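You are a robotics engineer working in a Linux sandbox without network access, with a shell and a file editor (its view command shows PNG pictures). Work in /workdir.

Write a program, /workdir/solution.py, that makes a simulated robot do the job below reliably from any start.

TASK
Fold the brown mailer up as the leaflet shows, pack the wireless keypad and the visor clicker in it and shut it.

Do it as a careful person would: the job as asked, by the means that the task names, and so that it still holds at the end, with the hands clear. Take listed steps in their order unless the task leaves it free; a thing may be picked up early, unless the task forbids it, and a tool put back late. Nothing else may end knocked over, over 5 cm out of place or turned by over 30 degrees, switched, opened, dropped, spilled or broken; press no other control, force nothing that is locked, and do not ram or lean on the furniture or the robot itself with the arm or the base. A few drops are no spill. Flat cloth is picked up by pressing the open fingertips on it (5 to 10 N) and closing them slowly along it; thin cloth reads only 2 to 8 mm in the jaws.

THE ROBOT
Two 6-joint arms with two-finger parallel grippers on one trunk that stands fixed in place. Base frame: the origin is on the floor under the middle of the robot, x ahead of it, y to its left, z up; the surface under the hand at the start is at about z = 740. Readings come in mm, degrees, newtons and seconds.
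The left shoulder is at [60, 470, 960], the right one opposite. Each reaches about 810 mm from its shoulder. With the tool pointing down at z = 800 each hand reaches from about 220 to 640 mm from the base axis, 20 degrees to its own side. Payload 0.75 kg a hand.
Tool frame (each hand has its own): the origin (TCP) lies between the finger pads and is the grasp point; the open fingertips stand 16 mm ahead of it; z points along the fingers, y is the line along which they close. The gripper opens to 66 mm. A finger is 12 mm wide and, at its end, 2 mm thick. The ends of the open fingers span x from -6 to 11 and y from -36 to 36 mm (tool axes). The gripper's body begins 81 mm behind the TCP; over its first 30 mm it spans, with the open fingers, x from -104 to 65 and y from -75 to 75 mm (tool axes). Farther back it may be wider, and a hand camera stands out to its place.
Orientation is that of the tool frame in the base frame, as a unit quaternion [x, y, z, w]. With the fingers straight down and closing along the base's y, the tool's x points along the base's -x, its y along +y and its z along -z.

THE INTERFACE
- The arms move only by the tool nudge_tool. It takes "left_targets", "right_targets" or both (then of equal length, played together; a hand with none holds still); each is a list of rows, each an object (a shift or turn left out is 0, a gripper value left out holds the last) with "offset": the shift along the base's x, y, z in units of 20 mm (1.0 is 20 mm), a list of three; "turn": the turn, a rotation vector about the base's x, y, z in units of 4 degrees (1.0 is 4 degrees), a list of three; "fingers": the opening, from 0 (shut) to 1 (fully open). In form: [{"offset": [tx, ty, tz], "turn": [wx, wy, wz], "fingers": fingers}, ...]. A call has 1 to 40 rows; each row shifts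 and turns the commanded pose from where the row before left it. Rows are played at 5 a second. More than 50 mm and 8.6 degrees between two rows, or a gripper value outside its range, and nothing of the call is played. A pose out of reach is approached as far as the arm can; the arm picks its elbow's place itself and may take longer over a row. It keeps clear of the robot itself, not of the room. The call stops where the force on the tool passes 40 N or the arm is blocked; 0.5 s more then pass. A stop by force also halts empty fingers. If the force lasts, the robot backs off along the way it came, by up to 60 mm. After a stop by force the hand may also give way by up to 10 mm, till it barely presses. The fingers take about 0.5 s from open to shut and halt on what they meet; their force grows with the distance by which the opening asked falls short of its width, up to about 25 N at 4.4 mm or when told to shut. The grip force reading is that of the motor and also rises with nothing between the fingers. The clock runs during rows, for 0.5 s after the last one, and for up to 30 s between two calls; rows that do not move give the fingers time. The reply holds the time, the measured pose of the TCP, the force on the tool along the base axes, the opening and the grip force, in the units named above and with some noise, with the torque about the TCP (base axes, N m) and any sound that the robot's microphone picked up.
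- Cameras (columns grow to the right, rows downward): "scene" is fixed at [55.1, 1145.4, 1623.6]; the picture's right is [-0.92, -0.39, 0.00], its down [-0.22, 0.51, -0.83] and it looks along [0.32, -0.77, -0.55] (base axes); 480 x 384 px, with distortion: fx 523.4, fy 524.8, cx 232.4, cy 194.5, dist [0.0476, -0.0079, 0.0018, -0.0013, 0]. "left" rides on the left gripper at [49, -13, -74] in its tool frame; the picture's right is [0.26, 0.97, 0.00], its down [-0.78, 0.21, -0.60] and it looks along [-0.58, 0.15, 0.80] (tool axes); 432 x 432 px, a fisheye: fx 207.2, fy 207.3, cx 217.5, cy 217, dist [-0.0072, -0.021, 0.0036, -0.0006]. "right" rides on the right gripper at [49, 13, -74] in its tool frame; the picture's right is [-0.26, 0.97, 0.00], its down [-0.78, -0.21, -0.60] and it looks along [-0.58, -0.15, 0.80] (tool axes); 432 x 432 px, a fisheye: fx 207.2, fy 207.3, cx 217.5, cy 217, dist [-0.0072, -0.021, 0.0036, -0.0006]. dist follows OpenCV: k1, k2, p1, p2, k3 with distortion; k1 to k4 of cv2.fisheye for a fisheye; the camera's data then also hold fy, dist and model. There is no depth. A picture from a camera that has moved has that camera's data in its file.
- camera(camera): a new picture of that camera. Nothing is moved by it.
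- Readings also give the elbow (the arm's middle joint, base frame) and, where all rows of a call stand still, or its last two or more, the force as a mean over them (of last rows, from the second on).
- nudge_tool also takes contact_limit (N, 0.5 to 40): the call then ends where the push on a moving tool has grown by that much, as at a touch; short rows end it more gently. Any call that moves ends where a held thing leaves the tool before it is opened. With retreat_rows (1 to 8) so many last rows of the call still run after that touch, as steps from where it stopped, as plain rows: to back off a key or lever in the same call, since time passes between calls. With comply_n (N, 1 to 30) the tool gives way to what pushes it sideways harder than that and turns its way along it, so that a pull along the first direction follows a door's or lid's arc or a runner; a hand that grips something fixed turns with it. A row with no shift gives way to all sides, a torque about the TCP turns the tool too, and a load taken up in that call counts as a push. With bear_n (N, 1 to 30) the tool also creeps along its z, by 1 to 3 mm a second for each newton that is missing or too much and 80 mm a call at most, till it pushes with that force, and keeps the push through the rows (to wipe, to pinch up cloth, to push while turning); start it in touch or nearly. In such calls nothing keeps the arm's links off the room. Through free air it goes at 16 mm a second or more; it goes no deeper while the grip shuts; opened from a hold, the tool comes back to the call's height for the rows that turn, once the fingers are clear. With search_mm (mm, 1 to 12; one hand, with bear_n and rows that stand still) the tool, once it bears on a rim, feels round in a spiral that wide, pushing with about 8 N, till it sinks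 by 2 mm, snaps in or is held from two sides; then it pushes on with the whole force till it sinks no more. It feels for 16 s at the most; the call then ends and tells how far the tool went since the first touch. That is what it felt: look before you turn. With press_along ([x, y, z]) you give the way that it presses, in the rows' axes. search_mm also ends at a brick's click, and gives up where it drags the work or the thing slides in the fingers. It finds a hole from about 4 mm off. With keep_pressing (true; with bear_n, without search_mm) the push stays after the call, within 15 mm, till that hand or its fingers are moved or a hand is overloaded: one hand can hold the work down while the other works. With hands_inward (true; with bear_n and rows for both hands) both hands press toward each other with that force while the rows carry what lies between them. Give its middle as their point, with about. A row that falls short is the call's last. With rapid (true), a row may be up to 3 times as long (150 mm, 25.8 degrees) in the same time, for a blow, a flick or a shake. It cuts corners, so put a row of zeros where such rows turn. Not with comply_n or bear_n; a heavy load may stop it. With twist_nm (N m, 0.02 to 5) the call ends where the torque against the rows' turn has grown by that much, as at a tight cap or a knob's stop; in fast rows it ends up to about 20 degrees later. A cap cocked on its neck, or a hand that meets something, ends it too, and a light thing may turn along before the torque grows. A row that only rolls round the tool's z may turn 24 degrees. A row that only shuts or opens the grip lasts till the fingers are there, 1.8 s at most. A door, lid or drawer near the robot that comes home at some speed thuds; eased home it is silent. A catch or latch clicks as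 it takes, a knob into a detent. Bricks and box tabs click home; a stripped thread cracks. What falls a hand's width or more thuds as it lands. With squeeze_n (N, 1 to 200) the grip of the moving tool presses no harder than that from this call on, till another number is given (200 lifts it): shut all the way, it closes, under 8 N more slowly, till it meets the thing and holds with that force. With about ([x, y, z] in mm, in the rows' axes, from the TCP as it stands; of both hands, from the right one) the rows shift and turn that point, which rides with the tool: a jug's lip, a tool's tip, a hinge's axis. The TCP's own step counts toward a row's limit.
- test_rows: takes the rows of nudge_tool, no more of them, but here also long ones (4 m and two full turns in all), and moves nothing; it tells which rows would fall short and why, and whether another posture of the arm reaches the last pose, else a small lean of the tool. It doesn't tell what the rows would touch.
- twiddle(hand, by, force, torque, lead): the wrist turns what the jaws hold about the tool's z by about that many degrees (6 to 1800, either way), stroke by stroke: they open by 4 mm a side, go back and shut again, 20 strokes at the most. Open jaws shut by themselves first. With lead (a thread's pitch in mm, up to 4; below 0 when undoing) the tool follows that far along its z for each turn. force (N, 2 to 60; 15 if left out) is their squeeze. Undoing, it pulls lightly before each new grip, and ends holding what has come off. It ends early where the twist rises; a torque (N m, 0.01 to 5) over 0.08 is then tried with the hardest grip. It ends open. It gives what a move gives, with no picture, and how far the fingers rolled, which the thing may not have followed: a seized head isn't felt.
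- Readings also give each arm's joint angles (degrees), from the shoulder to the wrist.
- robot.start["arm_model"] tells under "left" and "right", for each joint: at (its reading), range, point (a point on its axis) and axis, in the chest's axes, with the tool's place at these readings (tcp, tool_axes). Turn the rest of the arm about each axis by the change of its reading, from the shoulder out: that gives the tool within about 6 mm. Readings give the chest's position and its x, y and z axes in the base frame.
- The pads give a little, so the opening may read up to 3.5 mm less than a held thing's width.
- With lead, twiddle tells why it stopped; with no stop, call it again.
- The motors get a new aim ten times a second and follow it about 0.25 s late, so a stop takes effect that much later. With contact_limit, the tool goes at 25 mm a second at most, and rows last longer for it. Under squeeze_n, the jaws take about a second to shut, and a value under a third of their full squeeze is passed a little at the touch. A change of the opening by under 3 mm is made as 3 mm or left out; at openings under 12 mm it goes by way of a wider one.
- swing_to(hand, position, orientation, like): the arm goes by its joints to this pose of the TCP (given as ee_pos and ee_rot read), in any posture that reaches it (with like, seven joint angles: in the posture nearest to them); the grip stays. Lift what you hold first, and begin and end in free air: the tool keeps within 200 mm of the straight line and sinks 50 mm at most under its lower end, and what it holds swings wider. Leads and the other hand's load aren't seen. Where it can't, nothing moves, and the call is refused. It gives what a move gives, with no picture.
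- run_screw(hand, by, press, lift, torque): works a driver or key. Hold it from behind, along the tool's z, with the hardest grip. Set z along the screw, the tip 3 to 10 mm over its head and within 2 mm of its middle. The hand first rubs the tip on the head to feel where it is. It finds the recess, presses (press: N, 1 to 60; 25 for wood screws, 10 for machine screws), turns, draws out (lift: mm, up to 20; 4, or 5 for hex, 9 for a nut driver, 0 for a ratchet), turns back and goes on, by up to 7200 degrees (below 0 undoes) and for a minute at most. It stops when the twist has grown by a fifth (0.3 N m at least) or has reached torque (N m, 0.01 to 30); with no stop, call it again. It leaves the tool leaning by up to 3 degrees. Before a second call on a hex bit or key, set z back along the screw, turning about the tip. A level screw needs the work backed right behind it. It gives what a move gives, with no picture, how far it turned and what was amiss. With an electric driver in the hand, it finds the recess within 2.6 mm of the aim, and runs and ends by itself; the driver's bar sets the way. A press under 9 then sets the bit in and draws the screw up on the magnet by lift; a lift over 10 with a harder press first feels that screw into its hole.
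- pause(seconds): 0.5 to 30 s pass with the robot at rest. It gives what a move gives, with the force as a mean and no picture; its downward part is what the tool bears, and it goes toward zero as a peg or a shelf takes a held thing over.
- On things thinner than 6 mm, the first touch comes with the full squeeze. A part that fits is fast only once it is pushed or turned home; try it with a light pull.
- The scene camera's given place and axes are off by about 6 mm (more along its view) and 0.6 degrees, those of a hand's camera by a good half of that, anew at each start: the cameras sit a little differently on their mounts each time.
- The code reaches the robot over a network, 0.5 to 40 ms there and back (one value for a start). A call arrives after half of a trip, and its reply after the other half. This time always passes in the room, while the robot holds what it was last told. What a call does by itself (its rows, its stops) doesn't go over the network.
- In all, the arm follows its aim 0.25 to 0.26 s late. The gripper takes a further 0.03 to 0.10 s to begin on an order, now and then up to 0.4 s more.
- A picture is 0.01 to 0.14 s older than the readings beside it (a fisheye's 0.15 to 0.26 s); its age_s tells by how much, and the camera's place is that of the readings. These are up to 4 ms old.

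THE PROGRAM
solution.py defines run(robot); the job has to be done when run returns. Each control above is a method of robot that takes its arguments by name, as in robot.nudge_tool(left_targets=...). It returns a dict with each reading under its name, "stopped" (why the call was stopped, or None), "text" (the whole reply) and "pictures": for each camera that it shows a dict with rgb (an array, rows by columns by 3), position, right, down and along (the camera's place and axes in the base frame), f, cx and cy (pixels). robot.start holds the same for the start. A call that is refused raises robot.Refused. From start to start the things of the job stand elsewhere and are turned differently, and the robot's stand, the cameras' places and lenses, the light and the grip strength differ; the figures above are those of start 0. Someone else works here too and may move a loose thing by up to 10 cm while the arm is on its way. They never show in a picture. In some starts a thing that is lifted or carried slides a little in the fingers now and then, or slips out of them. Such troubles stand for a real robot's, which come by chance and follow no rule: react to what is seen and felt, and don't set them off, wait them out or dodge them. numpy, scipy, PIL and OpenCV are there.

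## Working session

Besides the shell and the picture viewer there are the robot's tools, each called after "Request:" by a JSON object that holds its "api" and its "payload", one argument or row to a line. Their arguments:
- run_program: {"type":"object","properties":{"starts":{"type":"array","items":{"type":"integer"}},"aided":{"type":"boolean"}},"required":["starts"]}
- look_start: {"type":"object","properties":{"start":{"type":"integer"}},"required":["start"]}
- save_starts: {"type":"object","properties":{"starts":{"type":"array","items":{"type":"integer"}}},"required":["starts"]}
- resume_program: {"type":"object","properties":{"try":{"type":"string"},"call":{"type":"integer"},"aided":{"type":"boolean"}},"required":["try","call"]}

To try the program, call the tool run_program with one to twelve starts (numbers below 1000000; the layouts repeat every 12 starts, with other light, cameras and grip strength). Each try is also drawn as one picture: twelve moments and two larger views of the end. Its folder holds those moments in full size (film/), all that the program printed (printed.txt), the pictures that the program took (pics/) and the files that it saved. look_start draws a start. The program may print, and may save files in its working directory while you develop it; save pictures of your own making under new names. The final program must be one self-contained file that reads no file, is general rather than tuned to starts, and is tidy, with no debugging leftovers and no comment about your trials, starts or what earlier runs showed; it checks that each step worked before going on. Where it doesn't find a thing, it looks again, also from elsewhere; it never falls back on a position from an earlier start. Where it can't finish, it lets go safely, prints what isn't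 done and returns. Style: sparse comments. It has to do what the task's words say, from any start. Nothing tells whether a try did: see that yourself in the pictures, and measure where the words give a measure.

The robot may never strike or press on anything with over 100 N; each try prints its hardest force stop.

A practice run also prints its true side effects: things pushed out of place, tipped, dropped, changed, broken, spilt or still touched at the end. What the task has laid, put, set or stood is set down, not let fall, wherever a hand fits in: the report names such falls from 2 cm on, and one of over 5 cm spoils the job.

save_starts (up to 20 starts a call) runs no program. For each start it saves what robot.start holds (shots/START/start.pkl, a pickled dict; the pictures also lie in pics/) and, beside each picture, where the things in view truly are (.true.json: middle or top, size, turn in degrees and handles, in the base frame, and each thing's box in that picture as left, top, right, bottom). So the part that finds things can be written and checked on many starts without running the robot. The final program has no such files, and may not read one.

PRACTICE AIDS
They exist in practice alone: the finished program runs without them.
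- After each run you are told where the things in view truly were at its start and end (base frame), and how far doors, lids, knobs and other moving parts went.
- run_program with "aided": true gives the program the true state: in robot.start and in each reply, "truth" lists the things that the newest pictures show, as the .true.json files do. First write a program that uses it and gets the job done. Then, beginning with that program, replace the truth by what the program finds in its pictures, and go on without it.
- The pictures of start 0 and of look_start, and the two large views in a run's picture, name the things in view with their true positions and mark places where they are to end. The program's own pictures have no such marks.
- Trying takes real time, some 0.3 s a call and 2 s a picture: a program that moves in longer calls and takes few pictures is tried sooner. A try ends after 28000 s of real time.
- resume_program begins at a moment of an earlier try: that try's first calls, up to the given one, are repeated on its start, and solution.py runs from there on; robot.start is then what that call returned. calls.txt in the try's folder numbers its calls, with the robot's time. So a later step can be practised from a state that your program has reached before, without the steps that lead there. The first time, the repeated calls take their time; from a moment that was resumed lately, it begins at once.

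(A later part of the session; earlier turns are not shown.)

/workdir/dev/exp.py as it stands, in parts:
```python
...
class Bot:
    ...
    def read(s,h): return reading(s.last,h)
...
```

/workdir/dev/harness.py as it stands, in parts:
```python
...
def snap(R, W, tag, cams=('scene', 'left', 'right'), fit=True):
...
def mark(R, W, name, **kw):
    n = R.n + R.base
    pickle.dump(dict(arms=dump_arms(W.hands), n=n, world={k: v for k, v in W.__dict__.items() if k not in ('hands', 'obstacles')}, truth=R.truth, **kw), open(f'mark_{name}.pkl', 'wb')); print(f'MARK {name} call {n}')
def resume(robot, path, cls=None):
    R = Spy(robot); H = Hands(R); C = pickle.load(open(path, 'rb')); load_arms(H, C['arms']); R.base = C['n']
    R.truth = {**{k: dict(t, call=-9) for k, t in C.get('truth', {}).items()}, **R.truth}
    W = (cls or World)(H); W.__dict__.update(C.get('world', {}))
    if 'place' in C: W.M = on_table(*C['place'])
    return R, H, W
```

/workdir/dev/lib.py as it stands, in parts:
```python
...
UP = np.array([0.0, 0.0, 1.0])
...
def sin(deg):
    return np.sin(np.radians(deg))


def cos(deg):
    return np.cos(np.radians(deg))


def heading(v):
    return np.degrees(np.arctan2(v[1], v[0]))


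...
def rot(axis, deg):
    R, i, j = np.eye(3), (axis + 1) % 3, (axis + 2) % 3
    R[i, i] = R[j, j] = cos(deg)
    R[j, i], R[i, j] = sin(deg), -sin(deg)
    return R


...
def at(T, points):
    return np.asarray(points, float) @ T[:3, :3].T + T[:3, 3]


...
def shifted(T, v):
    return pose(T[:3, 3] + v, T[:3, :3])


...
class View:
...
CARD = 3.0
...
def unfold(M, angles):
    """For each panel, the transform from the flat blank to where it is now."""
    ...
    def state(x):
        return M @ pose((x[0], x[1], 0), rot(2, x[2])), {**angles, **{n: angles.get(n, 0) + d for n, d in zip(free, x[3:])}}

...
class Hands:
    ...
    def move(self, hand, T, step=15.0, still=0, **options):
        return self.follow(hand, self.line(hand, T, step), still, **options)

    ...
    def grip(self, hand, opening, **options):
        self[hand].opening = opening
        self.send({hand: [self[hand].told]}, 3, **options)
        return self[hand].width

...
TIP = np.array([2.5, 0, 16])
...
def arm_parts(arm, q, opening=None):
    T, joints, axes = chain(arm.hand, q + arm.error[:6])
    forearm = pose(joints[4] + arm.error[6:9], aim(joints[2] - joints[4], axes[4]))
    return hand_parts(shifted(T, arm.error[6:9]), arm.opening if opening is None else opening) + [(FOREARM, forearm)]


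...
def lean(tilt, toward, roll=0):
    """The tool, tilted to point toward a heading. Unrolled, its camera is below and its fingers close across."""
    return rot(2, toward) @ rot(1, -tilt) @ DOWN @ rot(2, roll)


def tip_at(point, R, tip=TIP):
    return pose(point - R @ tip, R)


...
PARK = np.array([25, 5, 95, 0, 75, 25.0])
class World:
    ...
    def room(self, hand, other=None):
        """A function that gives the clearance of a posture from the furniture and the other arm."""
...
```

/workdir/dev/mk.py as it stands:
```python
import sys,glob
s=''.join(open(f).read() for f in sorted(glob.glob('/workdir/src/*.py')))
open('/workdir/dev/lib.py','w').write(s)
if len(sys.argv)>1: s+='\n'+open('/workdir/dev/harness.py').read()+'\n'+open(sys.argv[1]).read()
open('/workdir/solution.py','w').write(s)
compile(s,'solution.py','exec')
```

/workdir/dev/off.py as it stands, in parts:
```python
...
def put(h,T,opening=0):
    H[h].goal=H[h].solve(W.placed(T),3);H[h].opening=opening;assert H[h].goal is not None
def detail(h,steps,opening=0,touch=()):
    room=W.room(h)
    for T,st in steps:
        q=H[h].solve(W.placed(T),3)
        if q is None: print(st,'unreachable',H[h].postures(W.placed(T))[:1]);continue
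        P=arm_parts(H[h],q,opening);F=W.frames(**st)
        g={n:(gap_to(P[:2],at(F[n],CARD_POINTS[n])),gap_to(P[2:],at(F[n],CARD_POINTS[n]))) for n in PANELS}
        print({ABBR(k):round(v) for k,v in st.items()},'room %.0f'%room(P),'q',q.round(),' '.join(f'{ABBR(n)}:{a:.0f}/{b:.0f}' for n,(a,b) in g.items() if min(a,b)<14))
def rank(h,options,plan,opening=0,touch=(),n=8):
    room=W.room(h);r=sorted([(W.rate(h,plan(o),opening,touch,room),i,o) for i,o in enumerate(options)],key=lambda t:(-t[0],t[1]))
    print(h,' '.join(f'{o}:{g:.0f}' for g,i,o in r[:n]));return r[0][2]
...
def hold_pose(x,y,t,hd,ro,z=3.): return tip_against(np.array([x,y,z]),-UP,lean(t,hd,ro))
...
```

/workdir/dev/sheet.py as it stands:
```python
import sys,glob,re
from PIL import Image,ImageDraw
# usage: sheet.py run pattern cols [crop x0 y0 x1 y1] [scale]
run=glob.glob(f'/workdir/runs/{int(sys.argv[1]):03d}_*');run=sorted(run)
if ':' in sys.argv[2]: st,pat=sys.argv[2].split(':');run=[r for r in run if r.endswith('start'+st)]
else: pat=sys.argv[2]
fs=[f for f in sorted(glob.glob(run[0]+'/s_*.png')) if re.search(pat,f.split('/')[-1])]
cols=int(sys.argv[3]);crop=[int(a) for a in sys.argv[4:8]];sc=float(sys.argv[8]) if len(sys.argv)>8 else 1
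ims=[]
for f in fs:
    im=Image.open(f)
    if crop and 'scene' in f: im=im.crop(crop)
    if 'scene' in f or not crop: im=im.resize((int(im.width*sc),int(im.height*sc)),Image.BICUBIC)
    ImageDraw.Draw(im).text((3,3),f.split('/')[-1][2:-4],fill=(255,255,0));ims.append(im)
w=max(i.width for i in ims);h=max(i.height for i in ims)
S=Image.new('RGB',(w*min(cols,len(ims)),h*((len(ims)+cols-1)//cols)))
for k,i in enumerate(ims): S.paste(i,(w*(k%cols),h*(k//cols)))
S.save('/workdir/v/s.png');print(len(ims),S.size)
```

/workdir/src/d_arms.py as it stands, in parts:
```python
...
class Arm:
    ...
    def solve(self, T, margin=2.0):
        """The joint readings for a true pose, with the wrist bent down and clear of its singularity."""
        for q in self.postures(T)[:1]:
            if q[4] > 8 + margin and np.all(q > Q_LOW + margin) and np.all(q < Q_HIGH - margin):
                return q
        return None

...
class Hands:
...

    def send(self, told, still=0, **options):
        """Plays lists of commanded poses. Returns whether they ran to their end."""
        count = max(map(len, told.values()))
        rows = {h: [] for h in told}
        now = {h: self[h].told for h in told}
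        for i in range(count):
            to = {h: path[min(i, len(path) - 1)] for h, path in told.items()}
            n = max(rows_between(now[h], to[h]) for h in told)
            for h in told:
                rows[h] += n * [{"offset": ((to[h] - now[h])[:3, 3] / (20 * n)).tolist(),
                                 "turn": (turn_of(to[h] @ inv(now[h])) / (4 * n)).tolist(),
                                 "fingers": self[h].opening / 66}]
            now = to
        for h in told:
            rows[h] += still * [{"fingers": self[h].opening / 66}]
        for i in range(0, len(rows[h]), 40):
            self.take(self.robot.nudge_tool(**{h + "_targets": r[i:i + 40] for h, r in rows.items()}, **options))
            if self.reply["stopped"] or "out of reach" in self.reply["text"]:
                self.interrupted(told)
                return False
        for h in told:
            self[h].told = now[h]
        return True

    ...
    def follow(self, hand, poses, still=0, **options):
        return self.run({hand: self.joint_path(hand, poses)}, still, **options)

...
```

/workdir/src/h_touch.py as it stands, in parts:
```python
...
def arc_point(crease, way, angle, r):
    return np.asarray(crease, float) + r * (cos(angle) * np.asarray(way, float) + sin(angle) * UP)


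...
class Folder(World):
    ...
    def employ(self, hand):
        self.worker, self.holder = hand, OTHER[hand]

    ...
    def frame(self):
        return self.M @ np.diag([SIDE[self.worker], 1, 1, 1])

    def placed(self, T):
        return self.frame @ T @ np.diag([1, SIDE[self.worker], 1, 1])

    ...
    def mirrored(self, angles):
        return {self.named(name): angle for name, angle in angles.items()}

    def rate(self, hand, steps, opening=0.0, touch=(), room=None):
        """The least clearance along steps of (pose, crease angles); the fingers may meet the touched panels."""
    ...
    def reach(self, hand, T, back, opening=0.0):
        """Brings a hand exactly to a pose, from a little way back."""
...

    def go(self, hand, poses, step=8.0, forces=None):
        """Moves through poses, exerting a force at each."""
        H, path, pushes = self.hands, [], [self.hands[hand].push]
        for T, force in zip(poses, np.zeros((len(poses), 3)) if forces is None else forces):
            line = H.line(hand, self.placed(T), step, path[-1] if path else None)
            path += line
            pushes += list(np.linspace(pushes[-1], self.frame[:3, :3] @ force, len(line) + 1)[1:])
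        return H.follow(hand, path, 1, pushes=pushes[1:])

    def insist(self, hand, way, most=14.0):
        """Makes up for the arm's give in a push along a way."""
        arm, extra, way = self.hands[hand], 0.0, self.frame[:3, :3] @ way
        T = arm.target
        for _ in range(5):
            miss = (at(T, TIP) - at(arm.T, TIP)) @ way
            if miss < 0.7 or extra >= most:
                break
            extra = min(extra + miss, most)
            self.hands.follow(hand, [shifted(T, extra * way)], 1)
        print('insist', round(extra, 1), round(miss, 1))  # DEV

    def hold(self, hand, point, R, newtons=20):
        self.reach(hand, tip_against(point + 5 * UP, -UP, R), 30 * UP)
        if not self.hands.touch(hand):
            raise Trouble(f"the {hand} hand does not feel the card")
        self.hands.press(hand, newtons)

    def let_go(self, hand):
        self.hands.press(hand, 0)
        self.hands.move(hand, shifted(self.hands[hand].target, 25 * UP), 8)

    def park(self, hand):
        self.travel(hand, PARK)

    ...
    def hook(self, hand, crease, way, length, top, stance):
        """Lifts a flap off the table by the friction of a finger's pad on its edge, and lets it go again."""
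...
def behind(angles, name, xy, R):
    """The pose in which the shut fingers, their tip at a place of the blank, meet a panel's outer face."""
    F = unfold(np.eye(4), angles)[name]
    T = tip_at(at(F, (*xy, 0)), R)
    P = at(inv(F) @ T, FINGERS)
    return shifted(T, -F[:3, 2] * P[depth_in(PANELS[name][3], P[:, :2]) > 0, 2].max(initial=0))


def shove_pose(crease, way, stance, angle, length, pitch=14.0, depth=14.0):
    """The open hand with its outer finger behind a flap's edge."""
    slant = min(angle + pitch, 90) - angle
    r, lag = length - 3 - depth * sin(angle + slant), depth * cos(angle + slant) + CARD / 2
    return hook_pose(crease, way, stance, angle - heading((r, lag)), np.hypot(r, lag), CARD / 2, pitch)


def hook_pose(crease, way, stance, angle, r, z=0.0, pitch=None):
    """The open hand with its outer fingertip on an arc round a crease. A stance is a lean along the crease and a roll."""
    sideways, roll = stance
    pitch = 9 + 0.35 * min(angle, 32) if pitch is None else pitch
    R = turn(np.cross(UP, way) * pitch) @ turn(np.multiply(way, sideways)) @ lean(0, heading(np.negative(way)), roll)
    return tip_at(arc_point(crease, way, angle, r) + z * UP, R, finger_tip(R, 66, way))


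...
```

```bash
cd /workdir && python3 - <<'E'
s=open('src/d_arms.py').read()
s=s.replace('''    def send(self, told, still=0, **options):''','''    def send(self, told, still=0, openings=None, **options):''')
s=s.replace('''            for h in told:
                rows[h] += n *''','''            for h in told:
                self[h].opening = self[h].opening if openings is None else float(openings[i])
                rows[h] += n *''')
open('src/d_arms.py','w').write(s)
s=open('src/h_touch.py').read()
a=s.index("    def go(self");b=s.index("    def insist")
s=s[:a]+'''    def go(self, hand, poses, step=8.0, forces=None, openings=None):
        """Moves through poses, with a force exerted and an opening at each."""
        H, path, extras = self.hands, [], [np.r_[self.hands[hand].push, self.hands[hand].opening]]
        for i, T in enumerate(poses):
            line = H.line(hand, self.placed(T), step, path[-1] if path else None)
            path += line
            extra = np.r_[self.frame[:3, :3] @ (np.zeros(3) if forces is None else forces[i]),
                          H[hand].opening if openings is None else openings[i]]
            extras += list(np.linspace(extras[-1], extra, len(line) + 1)[1:])
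        extras = np.array(extras[1:])
        return H.follow(hand, path, 1, pushes=extras[:, :3], openings=extras[:, 3])

'''+s[b:]
a=s.index("def shove_pose");b=s.index("def hook_pose")
s=s[:a]+'''def behind_edge(angle, length, pitch, depth):
    """The angle and radius of a fingertip whose face, at a pitch, bears on a flap's edge."""
    slant = min(angle + pitch, 90)
    r, lag = length - 3 - depth * sin(slant), depth * cos(slant) + CARD / 2
    return angle - heading((r, lag)), np.hypot(r, lag)


def shove_pose(crease, way, stance, angle, length, pitch=14.0, depth=14.0):
    """The open hand with its outer finger behind a flap's edge."""
    return hook_pose(crease, way, stance, *behind_edge(angle, length, pitch, depth), CARD / 2, pitch)


'''+s[b:]
s+='''

def side_angles(rise, curl, hand="right"):
    return {hand + " outer": rise, hand + " top": curl / 2, hand + " inner": curl / 2}


# The side wall's rise and curl, the tool's tilt and the room left behind the outer wall.
ROLL = np.array([(0, 12, 30, 60), (12, 40, 30, 60), (30, 70, 28, 60), (50, 88, 27, 30), (70, 96, 26, 10), (90, 106, 24, 1),
                 (90, 125, 19, 0), (90, 145, 12, 0), (90, 165, 5, 0), (90, 180, 0, 0)], float)


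def roll_pose(rise, curl, tilt, slack, stance=(0, -90), y=0.0, depth=13.0):
    """The pose and opening with one finger on the inner wall and the other behind the outer one."""
    frames, R = unfold(np.eye(4), side_angles(rise, curl)), rot(1, tilt) @ rot(0, stance[0]) @ lean(0, 180, stance[1])
    inner, outer, out = frames["right inner"], frames["right outer"], R[:, 1] * np.sign(R[0, 1])
    lead = arc_point(at(inner, (156.3, y, CARD / 2)), (1, 0, 0), *behind_edge(rise + curl, 58.7, tilt - 21, depth))
    lead += out * 2 * (out @ inner[:3, 2] < 0)
    lead[2] = max(lead[2], 5)
    span = (outer[:3, 3] - lead) @ outer[:3, 2] / min(out @ outer[:3, 2], -0.01)
    opening = np.clip(min(span + slack, (lead[2] - 12) / max(-out[2], 0.01)), 0, 62)
    return tip_at(lead + out * opening / 2, R), opening
'''
open('src/h_touch.py','w').write(s)
E
python3 dev/mk.py && cat > dev/sd.py <<'E'
def ear_steps(base,name,sg,l0,l1,A=(0,50,100,145)):
    return [(behind({**base,name:a},name,(85+38,sg*(56.5+20)),lean(*(np.array(l0)*(1-a/145)+np.array(l1)*a/145))),{name:a}) for a in A]
E
cat > dev/t8.py <<'E'
exec(open('/workdir/dev/off.py').read());exec(open('/workdir/dev/sd.py').read())
W.angles={'back':76,'front':85,'left back ear':90,'left front ear':90,**side_angles(90,180,'left')}
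E={'right back ear':86,'right front ear':86};SD=('right inner','right top','right outer')
if sys.argv[1]=='0':
    for k in ROLL:
        T,w=roll_pose(*k);print(k,at(T,TIP),round(w),end=' ');detail('right',[(T,{**E,**side_angles(*k[:2])})],w)
    detail('right',[(hook_pose((153,0,0),(1,0,0),(0,-90),a,60),{**E,**side_angles(0,a)}) for a in (0,55)],66)
S=[(ear_steps(W.angles,'right back ear',1,(52,175,40),(46,158,40),(145,)),0,('right back ear',)),
      (ear_steps(W.angles,'right front ear',-1,(50,177,66),(50,177,66),(145,)),0,('right front ear',))]
for k in ROLL[4:]:
    T,w=roll_pose(*k);S.append(([(T,{**E,**side_angles(*k[:2])})],w,SD))
others=[arm_parts(H['right'],H['right'].solve(W.placed(st[0][0])),w) for st,w,_ in S]
allp=[p for o in others[1::2]+others[-2:-1] for p in o];room=W.room('left',allp)
def f(v):
    g=W.rate('left',[(hold_pose(*v),{})],0,('floor',),room)
    return -max(g,-50)+0.02*abs(v[0])+0.03*abs(v[1])+max(0,abs(lean(*v[2:5])[2,1])-.5)*50
for seed in range(2):
    r=de(f,[(-65,-10),(-30,30),(0,45),(-90,90),(0,360)],maxiter=40,popsize=10,seed=seed+5*int(sys.argv[1]),polish=False,tol=0);print(r.x.round(),-r.fun);detail('left',[(hold_pose(*r.x),{})])
E
timeout 560 python3 dev/t8.py 0 > v/a.txt & cd /workdir; timeout 560 python3 dev/t8.py 1 > v/b.txt; wait; cat v/a.txt v/b.txt | sed "s/{'Rbe': 86, 'Rfe': 86, [^}]*}//"
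```

```text
[ 0. 12. 30. 60.] [210.8  -0.    5. ] 0  room 30 q [ 22.  28. 123.  61.  32. 148.] Rinner:-2/30
[12. 40. 30. 60.] [215.9  -0.   31.5] 62  room 30 q [ 21.  24. 124.  56.  34. 154.] Rinner:-0/30
[30. 70. 28. 60.] [167.3  -0.   65.1] 62 {'right back ear': 86, 'right front ear': 86, 'right outer': np.float64(30.0), 'right top': np.float64(35.0), 'right inner': np.float64(35.0)} unreachable [array([ 29.2,  20.6, 117.7,  44.5,  35.8, 173.7])]
[50. 88. 27. 30.] [125.8  -0.   69.8] 62 {'right back ear': 86, 'right front ear': 86, 'right outer': np.float64(50.0), 'right top': np.float64(44.0), 'right inner': np.float64(44.0)} unreachable [array([  35. ,   22.9,  111.8,   39.5,   35.7, -175.6])]
[70. 96. 26. 10.] [91.7 -0.  63.5] 60  room 30 q [  39.   27.  106.   36.   35. -168.] Router:11/30 Rtop:12/30 Rinner:2/30
[ 90. 106.  24.   1.] [66.2 -0.  45.2] 54  room 30 q [  43.   31.  101.   31.   35. -161.] Rfe:3/30 Rbe:6/30 Router:3/30 Rtop:14/30 Rinner:1/30
[ 90. 125.  19.   0.] [68.2 -0.  34.8] 46  room 30 q [  44.   33.   98.   23.   37. -153.] Rfe:2/30 Rbe:4/30 Router:2/30 Rtop:13/30 Rinner:1/30
[ 90. 145.  12.   0.] [73.1 -0.  26.7] 35  room 30 q [  46.   36.   94.   12.   42. -143.] Rfe:2/30 Rbe:3/30 Router:3/30 Rtop:10/30 Rinner:1/30
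[ 90. 165.   5.   0.] [79.5 -0.  21.4] 21  room 30 q [  48.   38.   90.    4.   49. -135.] Rfe:1/30 Rbe:2/30 Router:1/30 Rtop:5/30 Rinner:1/30
[ 90. 180.   0.   0.] [85.  -0.  19.6] 10  room 30 q [  49.   39.   87.    0.   54. -131.] Rfe:1/30 Rbe:1/30 Router:2/30 Rtop:2/30 Rinner:1/30
 room 30 q [  36.   30.  111.   13.   35. -154.] Router:8/30 Rtop:8/30 Rinner:-1/30
 room 30 q [  34.   22.  113.   28.   37. -168.] Rinner:-0/30
[-18. -18.  26.  -1. 177.] 9.59338413685318
{} room 30 q [ 52.  45.  84.  30.  34. 121.] floor:2/30 front:16/13 back:30/14 lid:30/14 Lfe:12/16 Lbe:11/17 Louter:14/14 Ltop:8/14 Linner:8/14
[-18. -25.  26.  -2. 177.] 9.59180793687949
{} room 30 q [ 52.  44.  86.  30.  33. 121.] floor:2/30 front:10/14 Lfe:12/16 Louter:15/14 Ltop:8/14 Linner:8/14
[-21. -10.  24.   8. 186.] 8.271695783068138
{} room 30 q [ 53.  45.  84.  22.  32. 128.] floor:3/30 front:20/13 lid:30/13 Lfe:11/18 Lbe:9/17 Louter:13/15 Ltop:6/15 Linner:6/15 Lwing:30/13
[-30.   1.  21.  60. 169.] 8.413117276431116
{} room 29 q [  60.   45.   82.  -17.   35. -127.] floor:2/30 front:6/14 Lfe:8/14 Louter:12/13 Ltop:6/13 Linner:6/14
```

```bash
cd /workdir && sed -i 's/stance=(0, -90), y=0.0, depth=13.0/stance=(14, 90), y=-6.0, depth=13.0/' src/h_touch.py && python3 dev/mk.py && cat > dev/t8.py <<'E'
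exec(open('/workdir/dev/off.py').read());exec(open('/workdir/dev/sd.py').read())
W.angles={'back':76,'front':85,'left back ear':90,'left front ear':90,**side_angles(90,180,'left')}
E={'right back ear':86,'right front ear':86};SD=('right inner','right top','right outer')
put('left',hold_pose(-18,-15,24,0,177))
for k,sw in zip(ROLL,(0,0,0,4,9,14,14,14,14,14)):
    T,w=roll_pose(*k,(sw,90));print(k,at(T,TIP),round(w),end=' ');detail('right',[(T,{**E,**side_angles(*k[:2])})],w)
detail('right',[(hook_pose((153,0,0),(1,0,0),(0,90),a,60),{**E,**side_angles(0,a)}) for a in (0,55)],66)
detail('right',ear_steps(W.angles,'right back ear',1,(52,175,40),(46,158,40)))
detail('right',ear_steps(W.angles,'right front ear',-1,(50,177,66),(50,177,66)))
detail('left',[(hold_pose(-18,-15,24,0,177),{})])
E
timeout 560 python3 dev/t8.py | sed "s/{'Rbe': 86, 'Rfe': 86, [^}]*}//"
```

```text
[ 0. 12. 30. 60.] [210.8  -6.    5. ] 0  room 30 q [ 22.  28. 123.  62.  32. -33.] Rinner:-2/30
[12. 40. 30. 60.] [215.9  -6.   31.5] 62  room 30 q [ 21.  24. 124.  56.  34. -27.] Rinner:-0/30
[30. 70. 28. 60.] [167.3  -6.   65.1] 62  room 30 q [ 29.  20. 118.  45.  36.  -6.] Rinner:2/30
[50. 88. 27. 30.] [125.8  -6.   69.8] 62  room 30 q [ 36.  21. 115.  40.  30.   5.] Rinner:1/30
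[70. 96. 26. 10.] [91.7 -6.  63.5] 60  room 30 q [ 43.  23. 113.  33.  23.  16.] Router:11/30 Rtop:12/30 Rinner:1/30
[ 90. 106.  24.   1.] [66.2 -6.  45.2] 54  room 30 q [ 48.  27. 110.  18.  16.  35.] Rfe:3/30 Rbe:11/30 Router:3/30 Rtop:14/30 Rinner:1/30
[ 90. 125.  19.   0.] [68.2 -6.  34.8] 46  room 21 q [ 50.  29. 107.   3.  20.  49.] Rfe:2/30 Rbe:9/30 Router:2/30 Rtop:13/30 Rinner:1/30
[ 90. 145.  12.   0.] [73.1 -6.  26.7] 35  room 14 q [ 51.  32. 103.  -8.  27.  59.] Rfe:2/30 Rbe:9/30 Router:3/30 Rtop:10/30 Rinner:1/30
[ 90. 165.   5.   0.] [79.5 -6.  21.4] 21  room 9 q [ 53.  34. 100. -14.  35.  64.] Rfe:1/30 Rbe:8/30 Router:1/30 Rtop:5/30 Rinner:1/30
[ 90. 180.   0.   0.] [85.  -6.  19.6] 10  room 7 q [ 54.  35.  97. -17.  41.  66.] Rfe:1/30 Rbe:8/30 Router:2/30 Rtop:1/30 Rinner:1/30
 room 30 q [ 36.  30. 110.  13.  35.  26.] Router:8/30 Rtop:8/30 Rinner:-1/30
 room 30 q [ 34.  23. 112.  28.  37.  12.] Rinner:-0/30
{'Rbe': 0} room 19 q [ 22.  42. 104.  86.  45. -95.] Rbe:1/30
{'Rbe': 50} room 30 q [  28.   35.  116.  100.   37. -102.] Rbe:2/30
{'Rbe': 100} room 30 q [  35.   33.  117.  111.   29. -101.] Rbe:3/30
{'Rbe': 145} room 30 q [ 39.  35. 112. 114.  22. -96.] Rbe:2/30 Rwing:21/7
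{'Rfe': 0} room 17 q [ 33.  31. 133. 112.  42. -94.] Rfe:-0/30
{'Rfe': 50} room 20 q [ 31.  32. 126. 104.  41. -85.] Rfe:3/30
{'Rfe': 100} room 21 q [ 34.  35. 119. 102.  39. -79.] Rfe:1/30 Rinner:30/13
{'Rfe': 145} room 20 q [ 38.  35. 118. 106.  37. -79.] front:2/30 Rfe:2/30 Rinner:30/13 Rwing:30/9
{} room 30 q [ 52.  45.  83.  26.  35. 126.] floor:2/30 front:18/14 back:30/13 lid:30/12 Lfe:13/17 Lbe:12/17 Ltop:8/15 Linner:8/15 Lwing:30/12
```

```bash
cd /workdir && python3 - <<'E'
s=open('src/h_touch.py').read()
a=s.index("# The side wall's rise and curl")
s=s[:a]+'''# The side wall's rise and curl, the tool's tilt and slant, and the room left behind the outer wall.
ROLL = np.array([(0, 12, 30, 0, 60), (12, 40, 30, 0, 60), (30, 70, 28, 0, 60), (50, 88, 27, 4, 30), (70, 96, 26, 9, 10),
                 (90, 106, 24, 14, 1), (90, 125, 19, 14, 0), (90, 145, 12, 14, 0), (90, 165, 5, 14, 0), (90, 180, 0, 14, 0)], float)


def roll_pose(rise, curl, tilt, slant, slack, y=-6.0, depth=13.0):
    """The pose and opening with one finger on the inner wall and the other behind the outer one."""
    frames, R = unfold(np.eye(4), side_angles(rise, curl)), rot(1, tilt) @ rot(0, slant) @ lean(0, 180, 90)
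    inner, outer, out = frames["right inner"], frames["right outer"], R[:, 1] * np.sign(R[0, 1])
    lead = arc_point(at(inner, (156.3, y, CARD / 2)), (1, 0, 0), *behind_edge(rise + curl, 58.7, tilt - 21, depth))
    lead += out * 2 * (out @ inner[:3, 2] < 0)
    lead[2] = max(lead[2], 5)
    span = (outer[:3, 3] - lead) @ outer[:3, 2] / min(out @ outer[:3, 2], -0.01)
    opening = np.clip(min(span + slack, (lead[2] - 12) / max(-out[2], 0.01)), 0, 62)
    return tip_at(lead + out * opening / 2, R), opening
'''
open('src/h_touch.py','w').write(s)
E
cat > dev/st.py <<'E'
def ear(R,W,name,sg,l0,l1,top=142,hold=8):
    H=W.hands;h=W.worker;base=W.mirrored(W.angles)
    def P(a):
        t=np.clip(a/145,0,1);return behind({**base,name:a},name,(85+38,sg*(56.5+20)),lean(*(np.array(l0)*(1-t)+np.array(l1)*t)))
    def F(a): return unfold(np.eye(4),{**base,name:a})[name][:3,2]*max(a,0)/45
    a0=base.get(name,0);n=unfold(np.eye(4),base)[name][:3,2]
    W.reach(h,shifted(P(a0),-8*n),np.array([25,0,25.])-6*n)
    A=np.linspace(a0,top,16);W.go(h,[P(a) for a in A],8,[F(a) for a in A])
    R.pause(seconds=hold)
    W.go(h,[P(a) for a in np.linspace(top,65,8)]+[shifted(P(65),(25,0,25))]);snap(R,W,'ear')
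def ears(R,W):
    ear(R,W,'right back ear',1,(52,175,40),(46,158,40))
    ear(R,W,'right front ear',-1,(50,177,66),(50,177,66))
def rollkey(u): return [np.interp(u,np.arange(len(ROLL)),c) for c in ROLL.T]
def roll(R,W,stops=(1,3,5,7,9),hook=True):
    H=W.hands;h=W.worker
    for k in range(3*hook):
        W.hook(h,(153,0,0),(1,0,0),62,55,(0,90));snap(R,W,'hooked');A=W.mirrored(W.angles)
        e=at(unfold(np.eye(4),A)['right inner'],(215,0,0));print('edge',e)
        if e[2]>13: break
    A=W.mirrored(W.angles);e=at(unfold(np.eye(4),A)['right inner'],(215,0,0))
    k0=[A.get('right outer',0),A['right top']+A['right inner'],30,0,60]
    T,w=roll_pose(*k0);W.reach(h,shifted(T,(8,0,0)),(10,0,30),w);snap(R,W,'under')
    W.go(h,[T],4);u0=0.3+np.clip((sum(k0[:2])-12)/40,0,1)
    for u1 in stops:
        K=[rollkey(u) for u in np.linspace(u0,u1,int((u1-u0)*4)+1)];u0=u1;S=[roll_pose(*k) for k in K]
        W.go(h,[s[0] for s in S],6,None,[s[1] for s in S]);print(K[-1][:2],state(W,h));snap(R,W,f'u{u1}')
E
cat > dev/e7.py <<'E'
exec(open('/workdir/dev/st.py').read())
def run(robot):
    R,H,W=resume(robot,'/workdir/runs/038_start55/mark_front.pkl',Folder);R.base-=1
    for h in ('right','left'):
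        W.employ(h)
        W.hold(W.holder,np.array([-18,-15,3.]),lean(24,0,177),20);snap(R,W,'held')
        ears(R,W)
        if h=='right': W.park(h);W.let_go(W.holder);W.park(W.holder)
    mark(R,W,'ears')
    roll(R,W)
    print(H.grip(W.worker,0),R.last['text'][-200:]);snap(R,W,'pinch')
    H.grip(W.worker,30);snap(R,W,'open');H.move(W.worker,shifted(H[W.worker].target,60*UP));W.park(W.worker);snap(R,W,'end');mark(R,W,'side')
E
python3 dev/mk.py dev/e7.py
```

```text
(no output)
```

Request:
{"api": "resume_program", "payload": {
  "try": "038_start55",
  "call": 307,
  "aided": true
}}

```text
start 55: the program ran to its end; ended at 631 s after 156 calls; force stops 0; side effects: wj mailer is still touched; picture: runs/042_start55/film.png
truly, at the start (base frame, mm): brown mailer middle [315.0, 5.0, 741.0], turned -84.0 degrees; wireless keypad middle [530.0, -281.0, 749.0], turned -144.0 degrees; brown mailer inside top [319.0, 5.0, 743.0], turned -84.0 degrees; visor clicker middle [429.0, 254.0, 748.0], turned 108.0 degrees; brown mailer right back ear middle [411.0, -96.0, 741.0], turned to 0.0 degrees (shut 90.0, open 0.0); brown mailer right wall top middle [330.0, -148.0, 741.0], turned to 0.0 degrees (shut 90.0, open 0.0); brown mailer right inner wall middle [333.0, -181.0, 741.0], turned to 0.0 degrees (shut 90.0, open 0.0); brown mailer right outer wall middle [327.0, -114.0, 741.0], turned to -0.0 degrees (shut 90.0, open 0.0); brown mailer right lid wing middle [497.0, -77.0, 741.0], turned to 0.0 degrees (shut 90.0, open 0.0); brown mailer right front ear middle [240.0, -113.0, 741.0], turned to -0.0 degrees (shut 90.0, open 0.0); brown mailer back wall middle [401.0, 13.0, 741.0], turned to -0.0 degrees (shut 90.0, open 0.0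); brown mailer lid middle [486.0, 22.0, 741.0], turned to -0.0 degrees (shut 90.0, open 0.0); brown mailer front wall middle [228.0, -4.0, 741.0], turned to 0.0 degrees (shut 90.0, open 0.0); brown mailer left outer wall middle [303.0, 123.0, 741.0], turned to -0.0 degrees (shut 90.0, open 0.0); brown mailer left front ear middle [219.0, 105.0, 741.0], turned to -0.0 degrees (shut 90.0, open 0.0); brown mailer left wall top middle [300.0, 157.0, 741.0], turned to 0.0 degrees (shut 90.0, open 0.0)
truly, at the end (base frame, mm): brown mailer middle [382.0, -38.0, 741.0], turned -92.0 degrees; wireless keypad middle [344.0, -420.0, 749.0], turned -144.0 degrees; brown mailer inside top [386.0, -38.0, 743.0], turned -92.0 degrees; visor clicker middle [429.0, 254.0, 748.0], turned 108.0 degrees; brown mailer front wall middle [319.0, -37.0, 771.0], turned to 78.5 degrees (shut 90.0, open 0.0); brown mailer right front ear middle [341.0, -124.0, 775.0], turned to 85.5 degrees (shut 90.0, open 0.0); brown mailer right back ear middle [426.0, -128.0, 779.0], turned to 82.1 degrees (shut 90.0, open 0.0); brown mailer back wall middle [452.0, -40.0, 769.0], turned to 64.2 degrees (shut 90.0, open 0.0); brown mailer right outer wall middle [378.0, -157.0, 742.0], turned to 0.6 degrees (shut 90.0, open 0.0); brown mailer left front ear middle [346.0, 49.0, 775.0], turned to 87.9 degrees (shut 90.0, open 0.0); brown mailer left back ear middle [431.0, 48.0, 779.0], turned to 84.0 degrees (shut 90.0, open 0.0); brown mailer left outer wall middle [385.0, 70.0, 765.0], turned to 49.9 degrees (shut 90.0, open 0.0); brown mailer left inner wall middle [385.0, 75.0, 818.0], turned to 64.2 degrees (shut 90.0, open 0.0); brown mailer lid middle [489.0, -41.0, 846.0], turned to -0.5 degrees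 (shut 90.0, open 0.0); brown mailer right inner wall middle [376.0, -224.0, 743.0], turned to -0.1 degrees (shut 90.0, open 0.0); brown mailer left wall top middle [386.0, 91.0, 791.0], turned to 11.9 degrees (shut 90.0, open 0.0)
truly, parts that move: brown mailer right back ear turns from 90 (shut) to 0 (open) degrees: 0 at the start, 0 to 139.8 on the way, 82.1 at the end; brown mailer right wall top turns from 90 (shut) to 0 (open) degrees: 0 at the start, 0 to 0.9 on the way, 0.5 at the end; brown mailer right inner wall turns from 90 (shut) to 0 (open) degrees: 0 at the start, -0.1 to 0 on the way, -0.1 at the end; brown mailer right outer wall turns from 90 (shut) to 0 (open) degrees: -0 at the start, -0 to 0.7 on the way, 0.6 at the end; brown mailer right lid wing turns from 90 (shut) to 0 (open) degrees: 0 at the start, -1.3 to 0 on the way, -1.1 at the end; brown mailer right front ear turns from 90 (shut) to 0 (open) degrees: -0 at the start, -8.5 to 144.9 on the way, 85.5 at the end; brown mailer back wall turns from 90 (shut) to 0 (open) degrees: -0 at the start, -0 to 74.2 on the way, 64.2 at the end; brown mailer lid turns from 90 (shut) to 0 (open) degrees: -0 at the start, -0.6 to -0 on the way, -0.5 at the end
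it [-0.8  0.8] 0.6 0.70
[76] ear: box 381,-36,-91 back=63 front=79 Lbe=84 Lfe=-8 Rbe=82 Rfe=86 | fit [1.3 2. ] 0.6 0.71
[90] ear: box 381,-36,-91 back=63 front=79 Lbe=84 Lfe=88 Rbe=82 Rfe=86 | fit [-1.5  0.8] 0.5 0.74
MARK ears call 397
touch [216.8   0.5   0.7]
in [212.9  -2.4   0.6] [-17.5  -7.4   9.1]
up [32.8 -0.3 52.7] 62.024843380674845
[110] hooked: box 381,-37,-91 back=63 front=79 Lbe=84 Lfe=88 Linner=18 Rbe=82 Rfe=86 | fit [-1.6  1.9] 0.2 0.63
edge [213.    0.   16.9]
[122] under: box 381,-37,-91 back=64 front=79 Lbe=84 Lfe=88 Linner=18 Rbe=82 Rfe=86 | fit [-0.4  0.7] -0.2 0.50
[np.float64(12.0), np.float64(40.0)] l tip [213.7  -3.7  34. ] aim [215.9  -6.   31.5] F [ 2.   1.8 -4. ] w 61.9
[127] u1: box 382,-39,-92 back=64 front=79 Lbe=84 Lfe=88 Linner=39 Louter=7 Ltop=10 Rbe=82 Rfe=86 | fit [-1.6  1.7] 0.8 0.49
[np.float64(50.0), np.float64(88.0)] l tip [123.8  -5.2  72.4] aim [125.8  -6.   69.8] F [ 6.9 -5.5  4. ] w 62.2
[131] u3: box 382,-39,-92 back=64 front=79 Lbe=84 Lfe=88 Linner=77 Louter=48 Ltop=14 Rbe=82 Rfe=86 | fit [-0.7  2.4] 0.8 0.48
[np.float64(90.0), np.float64(106.0)] l tip [64.2 -4.8 49.6] aim [66.2 -6.  45.2] F [ 8.1 -4.7  5.8] w 53.5
[135] u5: box 382,-39,-92 back=64 front=79 Lbe=93 Lfe=97 Linner=93 Louter=92 Ltop=10 Rbe=82 Rfe=86 | fit [-2.2  1. ] -0.3 0.33
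[np.float64(90.0), np.float64(145.0)] l tip [69.  -4.8 38.2] aim [73.1 -6.  26.7] F [10.7 -8.5 11.4] w 36.4
[139] u7: box 382,-39,-92 back=64 front=78 Lbe=92 Lfe=92 Linner=115 Louter=91 Ltop=17 Rbe=82 Rfe=86 | fit [-1.2  2.6] 0.3 0.37
[np.float64(90.0), np.float64(180.0)] l tip [71.7 -5.6 38.6] aim [85.  -6.  19.6] F [ 5.3 -6.4 13. ] w 32.8
[143] u9: box 382,-39,-92 back=64 front=78 Lbe=90 Lfe=90 Linner=113 Louter=90 Ltop=25 Rbe=82 Rfe=86 | fit [-1.4  3.9] 0.4 0.46
32.8 elbow: [216.1, -293.9, 1155.9]
left joints allow a turn about the tool's z of: [230.0, -110.0]
chest position: [-0.6, 0.1, 959.9]
chest axes: [[1.0, 0.0, 0.0005], [0.0, 1.0, 0.0], [-0.0005, 0.0, 1.0]]
[147] pinch: box 382,-39,-92 back=64 front=78 Lbe=90 Lfe=90 Linner=112 Louter=90 Ltop=26 Rbe=82 Rfe=86 | fit [-1.4  4.2] 0.3 0.46
[151] open: box 382,-39,-92 back=64 front=78 Lbe=90 Lfe=89 Linner=111 Louter=90 Ltop=26 Rbe=82 Rfe=86 | fit [-1.  4.] 0.5 0.45
  [152] ODD stopped in row 5 (left hand): the held thing left the tool; the commanded pose is now the measured one
[156] end: box 382,-38,-92 back=64 front=78 Lbe=84 Lfe=88 Linner=64 Louter=50 Ltop=12 Rbe=82 Rfe=86 | fit [-1.3  2.1] 0.9 0.54
MARK side call 463
```

```bash
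cd /workdir && python3 dev/sheet.py 42 's_1(35|47|56)_' 3 180 60 420 300 1.8
```

```text
9 (1296, 1296)
```

View /workdir/v/s.png

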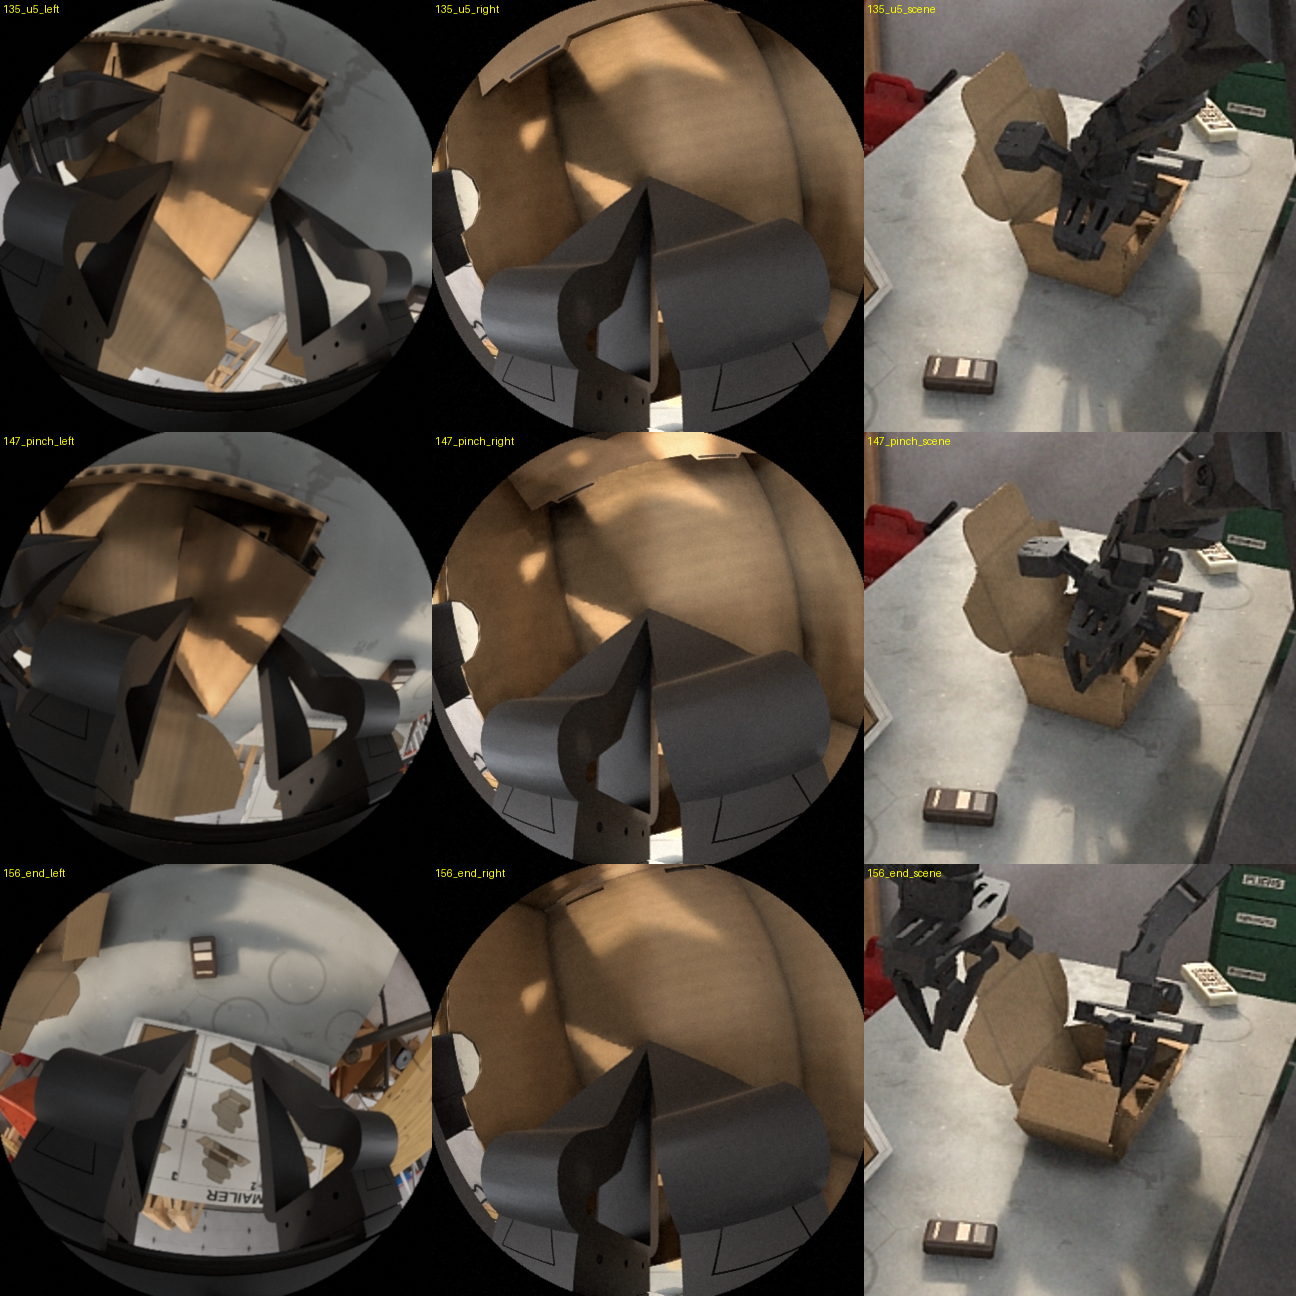

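```bash
cd /workdir
python3 - <<'E'
s=open('src/h_touch.py').read()
a=s.index("def side_angles")
s=s[:a]+'''def side_angles(rise, curl, hand="right"):
    top = np.interp(curl, (0, 120, 140, 180), (0, 14, 28, 90))
    return {hand + " outer": rise, hand + " top": top, hand + " inner": curl - top}


# The side wall's rise and curl, the tool's tilt, and the room left behind the outer wall.
CURL = np.array([(0, 12, 30, 0), (12, 40, 30, 0), (30, 70, 34, 0), (50, 88, 40, 0), (70, 98, 45, 0), (86, 106, 47, 0)], float)
ROLL = np.array([(45, 60, 14, 40), (58, 85, 14, 25), (74, 98, 14, 10), (90, 108, 14, 1), (90, 125, 12, 0), (90, 145, 8, 0),
                 (90, 165, 4, 0), (90, 180, 0, 0)], float)


def curl_pose(rise, curl, tilt, slant=0.0, roll=90.0, y=0.0, depth=13.0):
    """The shut hand with its leading finger on the inner wall."""
    inner, R = unfold(np.eye(4), side_angles(rise, curl))["right inner"], rot(1, tilt) @ rot(0, slant) @ lean(0, 180, roll)
    out = R[:, 1] * np.sign(R[0, 1])
    lead = arc_point(at(inner, (156.3, y, CARD / 2)), (1, 0, 0), *behind_edge(rise + curl, 58.7, tilt - 21, depth))
    lead += out * 2 * (out @ inner[:3, 2] < 0)
    lead[2] = max(lead[2], 5)
    return tip_at(lead, R)


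def roll_pose(rise, curl, tilt, slack, slant=12.0, y=-8.0):
    """The pose and opening with one finger on the inner wall and the other behind the outer one."""
    T, outer = curl_pose(rise, curl, tilt, slant, -90, y, 11), unfold(np.eye(4), side_angles(rise, curl))["right outer"]
    out = T[:3, 1] * np.sign(T[0, 1])
    opening = np.clip((outer[:3, 3] - at(T, TIP)) @ outer[:3, 2] / min(out @ outer[:3, 2], -0.01) + slack, 0, 64)
    return shifted(T, out * opening / 2), opening


def ear_press_pose(back, R, r=40.0):
    """The shut fingers lying across the sloping edge of the far back ear."""
    edge = at(unfold(np.eye(4), {"back": back, "left back ear": 88})["left back ear"], (-85 - r, 132 - 0.625 * r, CARD / 2))
    return tip_at(edge + 5.5 * UP, R, TIP - (0, 0, 12))
'''
open('src/h_touch.py','w').write(s)
E
python3 dev/mk.py && cat > dev/t8.py <<'E'
exec(open('/workdir/dev/off.py').read());exec(open('/workdir/dev/sd.py').read())
W.angles={'back':90,'front':90,'left back ear':90,'left front ear':90}
E={'right back ear':90,'right front ear':90};SD=('right inner','right top','right outer')
put('left',hold_pose(-18,-15,24,0,177))
for k in CURL:
    T=curl_pose(*k[:3]);print(k,at(T,TIP),end=' ');detail('right',[(T,{**E,**side_angles(*k[:2])})],0)
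H['right'].goal=PARK
rank('left',list(product((45,55,62),(0,15,30),(0,90,180,-90))),lambda o:[(ear_press_pose(b,lean(*o)),{'back':b}) for b in (64,78,91)],0,('left back ear',),14)
for o in ((55,15,0),(55,15,90),(55,15,180)):
    detail('left',[(ear_press_pose(b,lean(*o)),{'back':b}) for b in (64,91)])
put('left',ear_press_pose(91,lean(55,15,0)))
for k in ROLL:
    T,w=roll_pose(*k);print(k,at(T,TIP),round(w),end=' ');detail('right',[(T,{**E,**side_angles(*k[:2])})],w)
E
timeout 560 python3 dev/t8.py | sed "s/{'Rbe': 90, 'Rfe': 90, [^}]*}//"
```

```text
[ 0. 12. 30.  0.] [210.8   0.    5. ]  room 30 q [ 21.  29. 122.  60.  32. -32.] Rinner:-2/30
[12. 40. 30.  0.] [189.9   0.   45.3]  room 30 q [ 25.  23. 120.  52.  35. -19.] Rinner:-0/30
[30. 70. 34.  0.] [142.4   0.   77.4]  room 30 q [ 30.  21. 116.  54.  37. -13.] Rinner:1/30
[50. 88. 40.  0.] [101.9   0.   82.6]  room 30 q [ 33.  24. 113.  64.  37. -19.] Rinner:1/30
[70. 98. 45.  0.] [68.9  0.  75.9]  room 30 q [ 35.  28. 111.  75.  37. -27.] Rinner:1/30
[ 86. 106.  47.   0.] [49.6  0.  61.7]  room 30 q [ 37.  32. 109.  81.  36. -32.] Router:14/30 Rtop:7/30 Rinner:1/30
left (62, 15, 0):16 (55, 15, -90):15 (62, 15, 90):15 (62, 15, -90):15 (55, 30, 180):14 (55, 30, 0):14 (55, 15, 0):14 (55, 30, 90):14 (55, 30, -90):14 (62, 30, 0):13 (62, 0, -90):13 (62, 30, 90):13 (62, 30, -90):13 (55, 15, 180):12
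{'back': 64} room 30 q [  38.   36.  108.  110.   32. -136.] Lbe:-0/30
{'back': 91} room 30 q [  41.   35.  112.  120.   32. -146.] Lfe:14/30 Lbe:-1/30
{'back': 64} room 30 q [ 38.  36. 108. 111.  32. 132.] Lbe:-2/30
{'back': 91} room 30 q [ 41.  35. 113. 121.  33. 123.] Lfe:12/30 Lbe:-1/30 Lwing:18/14
{'back': 64} room 30 q [ 38.  36. 108. 111.  32.  42.] Lbe:-0/30
{'back': 91} room 22 q [ 40.  36. 113. 121.  33.  33.] Lfe:14/30 Lbe:-1/30
[45. 60. 14. 40.] [158.7  -8.   85.3] 64  room 30 q [  42.   15.  119.    4.   29. -140.] Rinner:2/30
[58. 85. 14. 25.] [121.5  -8.   79.4] 64  room 30 q [  46.   19.  113.    2.   30. -134.] Rinner:1/30
[74. 98. 14. 10.] [89.6 -8.  67.7] 57  room 30 q [  49.   24.  107.   -0.   30. -129.] Router:12/30 Rtop:12/30 Rinner:2/30
[ 90. 108.  14.   1.] [67.5 -8.  50.9] 48  room 30 q [  51.   28.  103.   -2.   30. -126.] Rfe:5/30 Rbe:8/30 Router:2/30 Rtop:7/30 Rinner:2/30
[ 90. 125.  12.   0.] [69.5 -8.  40.2] 42  room 30 q [  52.   30.  103.   -4.   31. -124.] Rfe:4/30 Rbe:8/30 Router:2/30 Rtop:7/30 Rinner:2/30
[ 90. 145.   8.   0.] [73.8 -8.  29.9] 33  room 30 q [  52.   32.  100.   -8.   34. -120.] Rfe:5/30 Rbe:8/30 Router:2/30 Rtop:6/30 Rinner:2/30
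[ 90. 165.   4.   0.] [79.5 -8.  21.5] 21  room 30 q [  53.   34.   99.  -12.   38. -118.] Rfe:5/30 Rbe:8/30 Router:1/30 Rtop:4/30 Rinner:2/30
[ 90. 180.   0.   0.] [85.  -8.  17.6] 10  room 30 q [  54.   35.   97.  -15.   42. -116.] floor:14/30 front:14/30 Rfe:5/30 Rbe:7/30 Router:2/30 Rtop:2/30 Rinner:1/30
```

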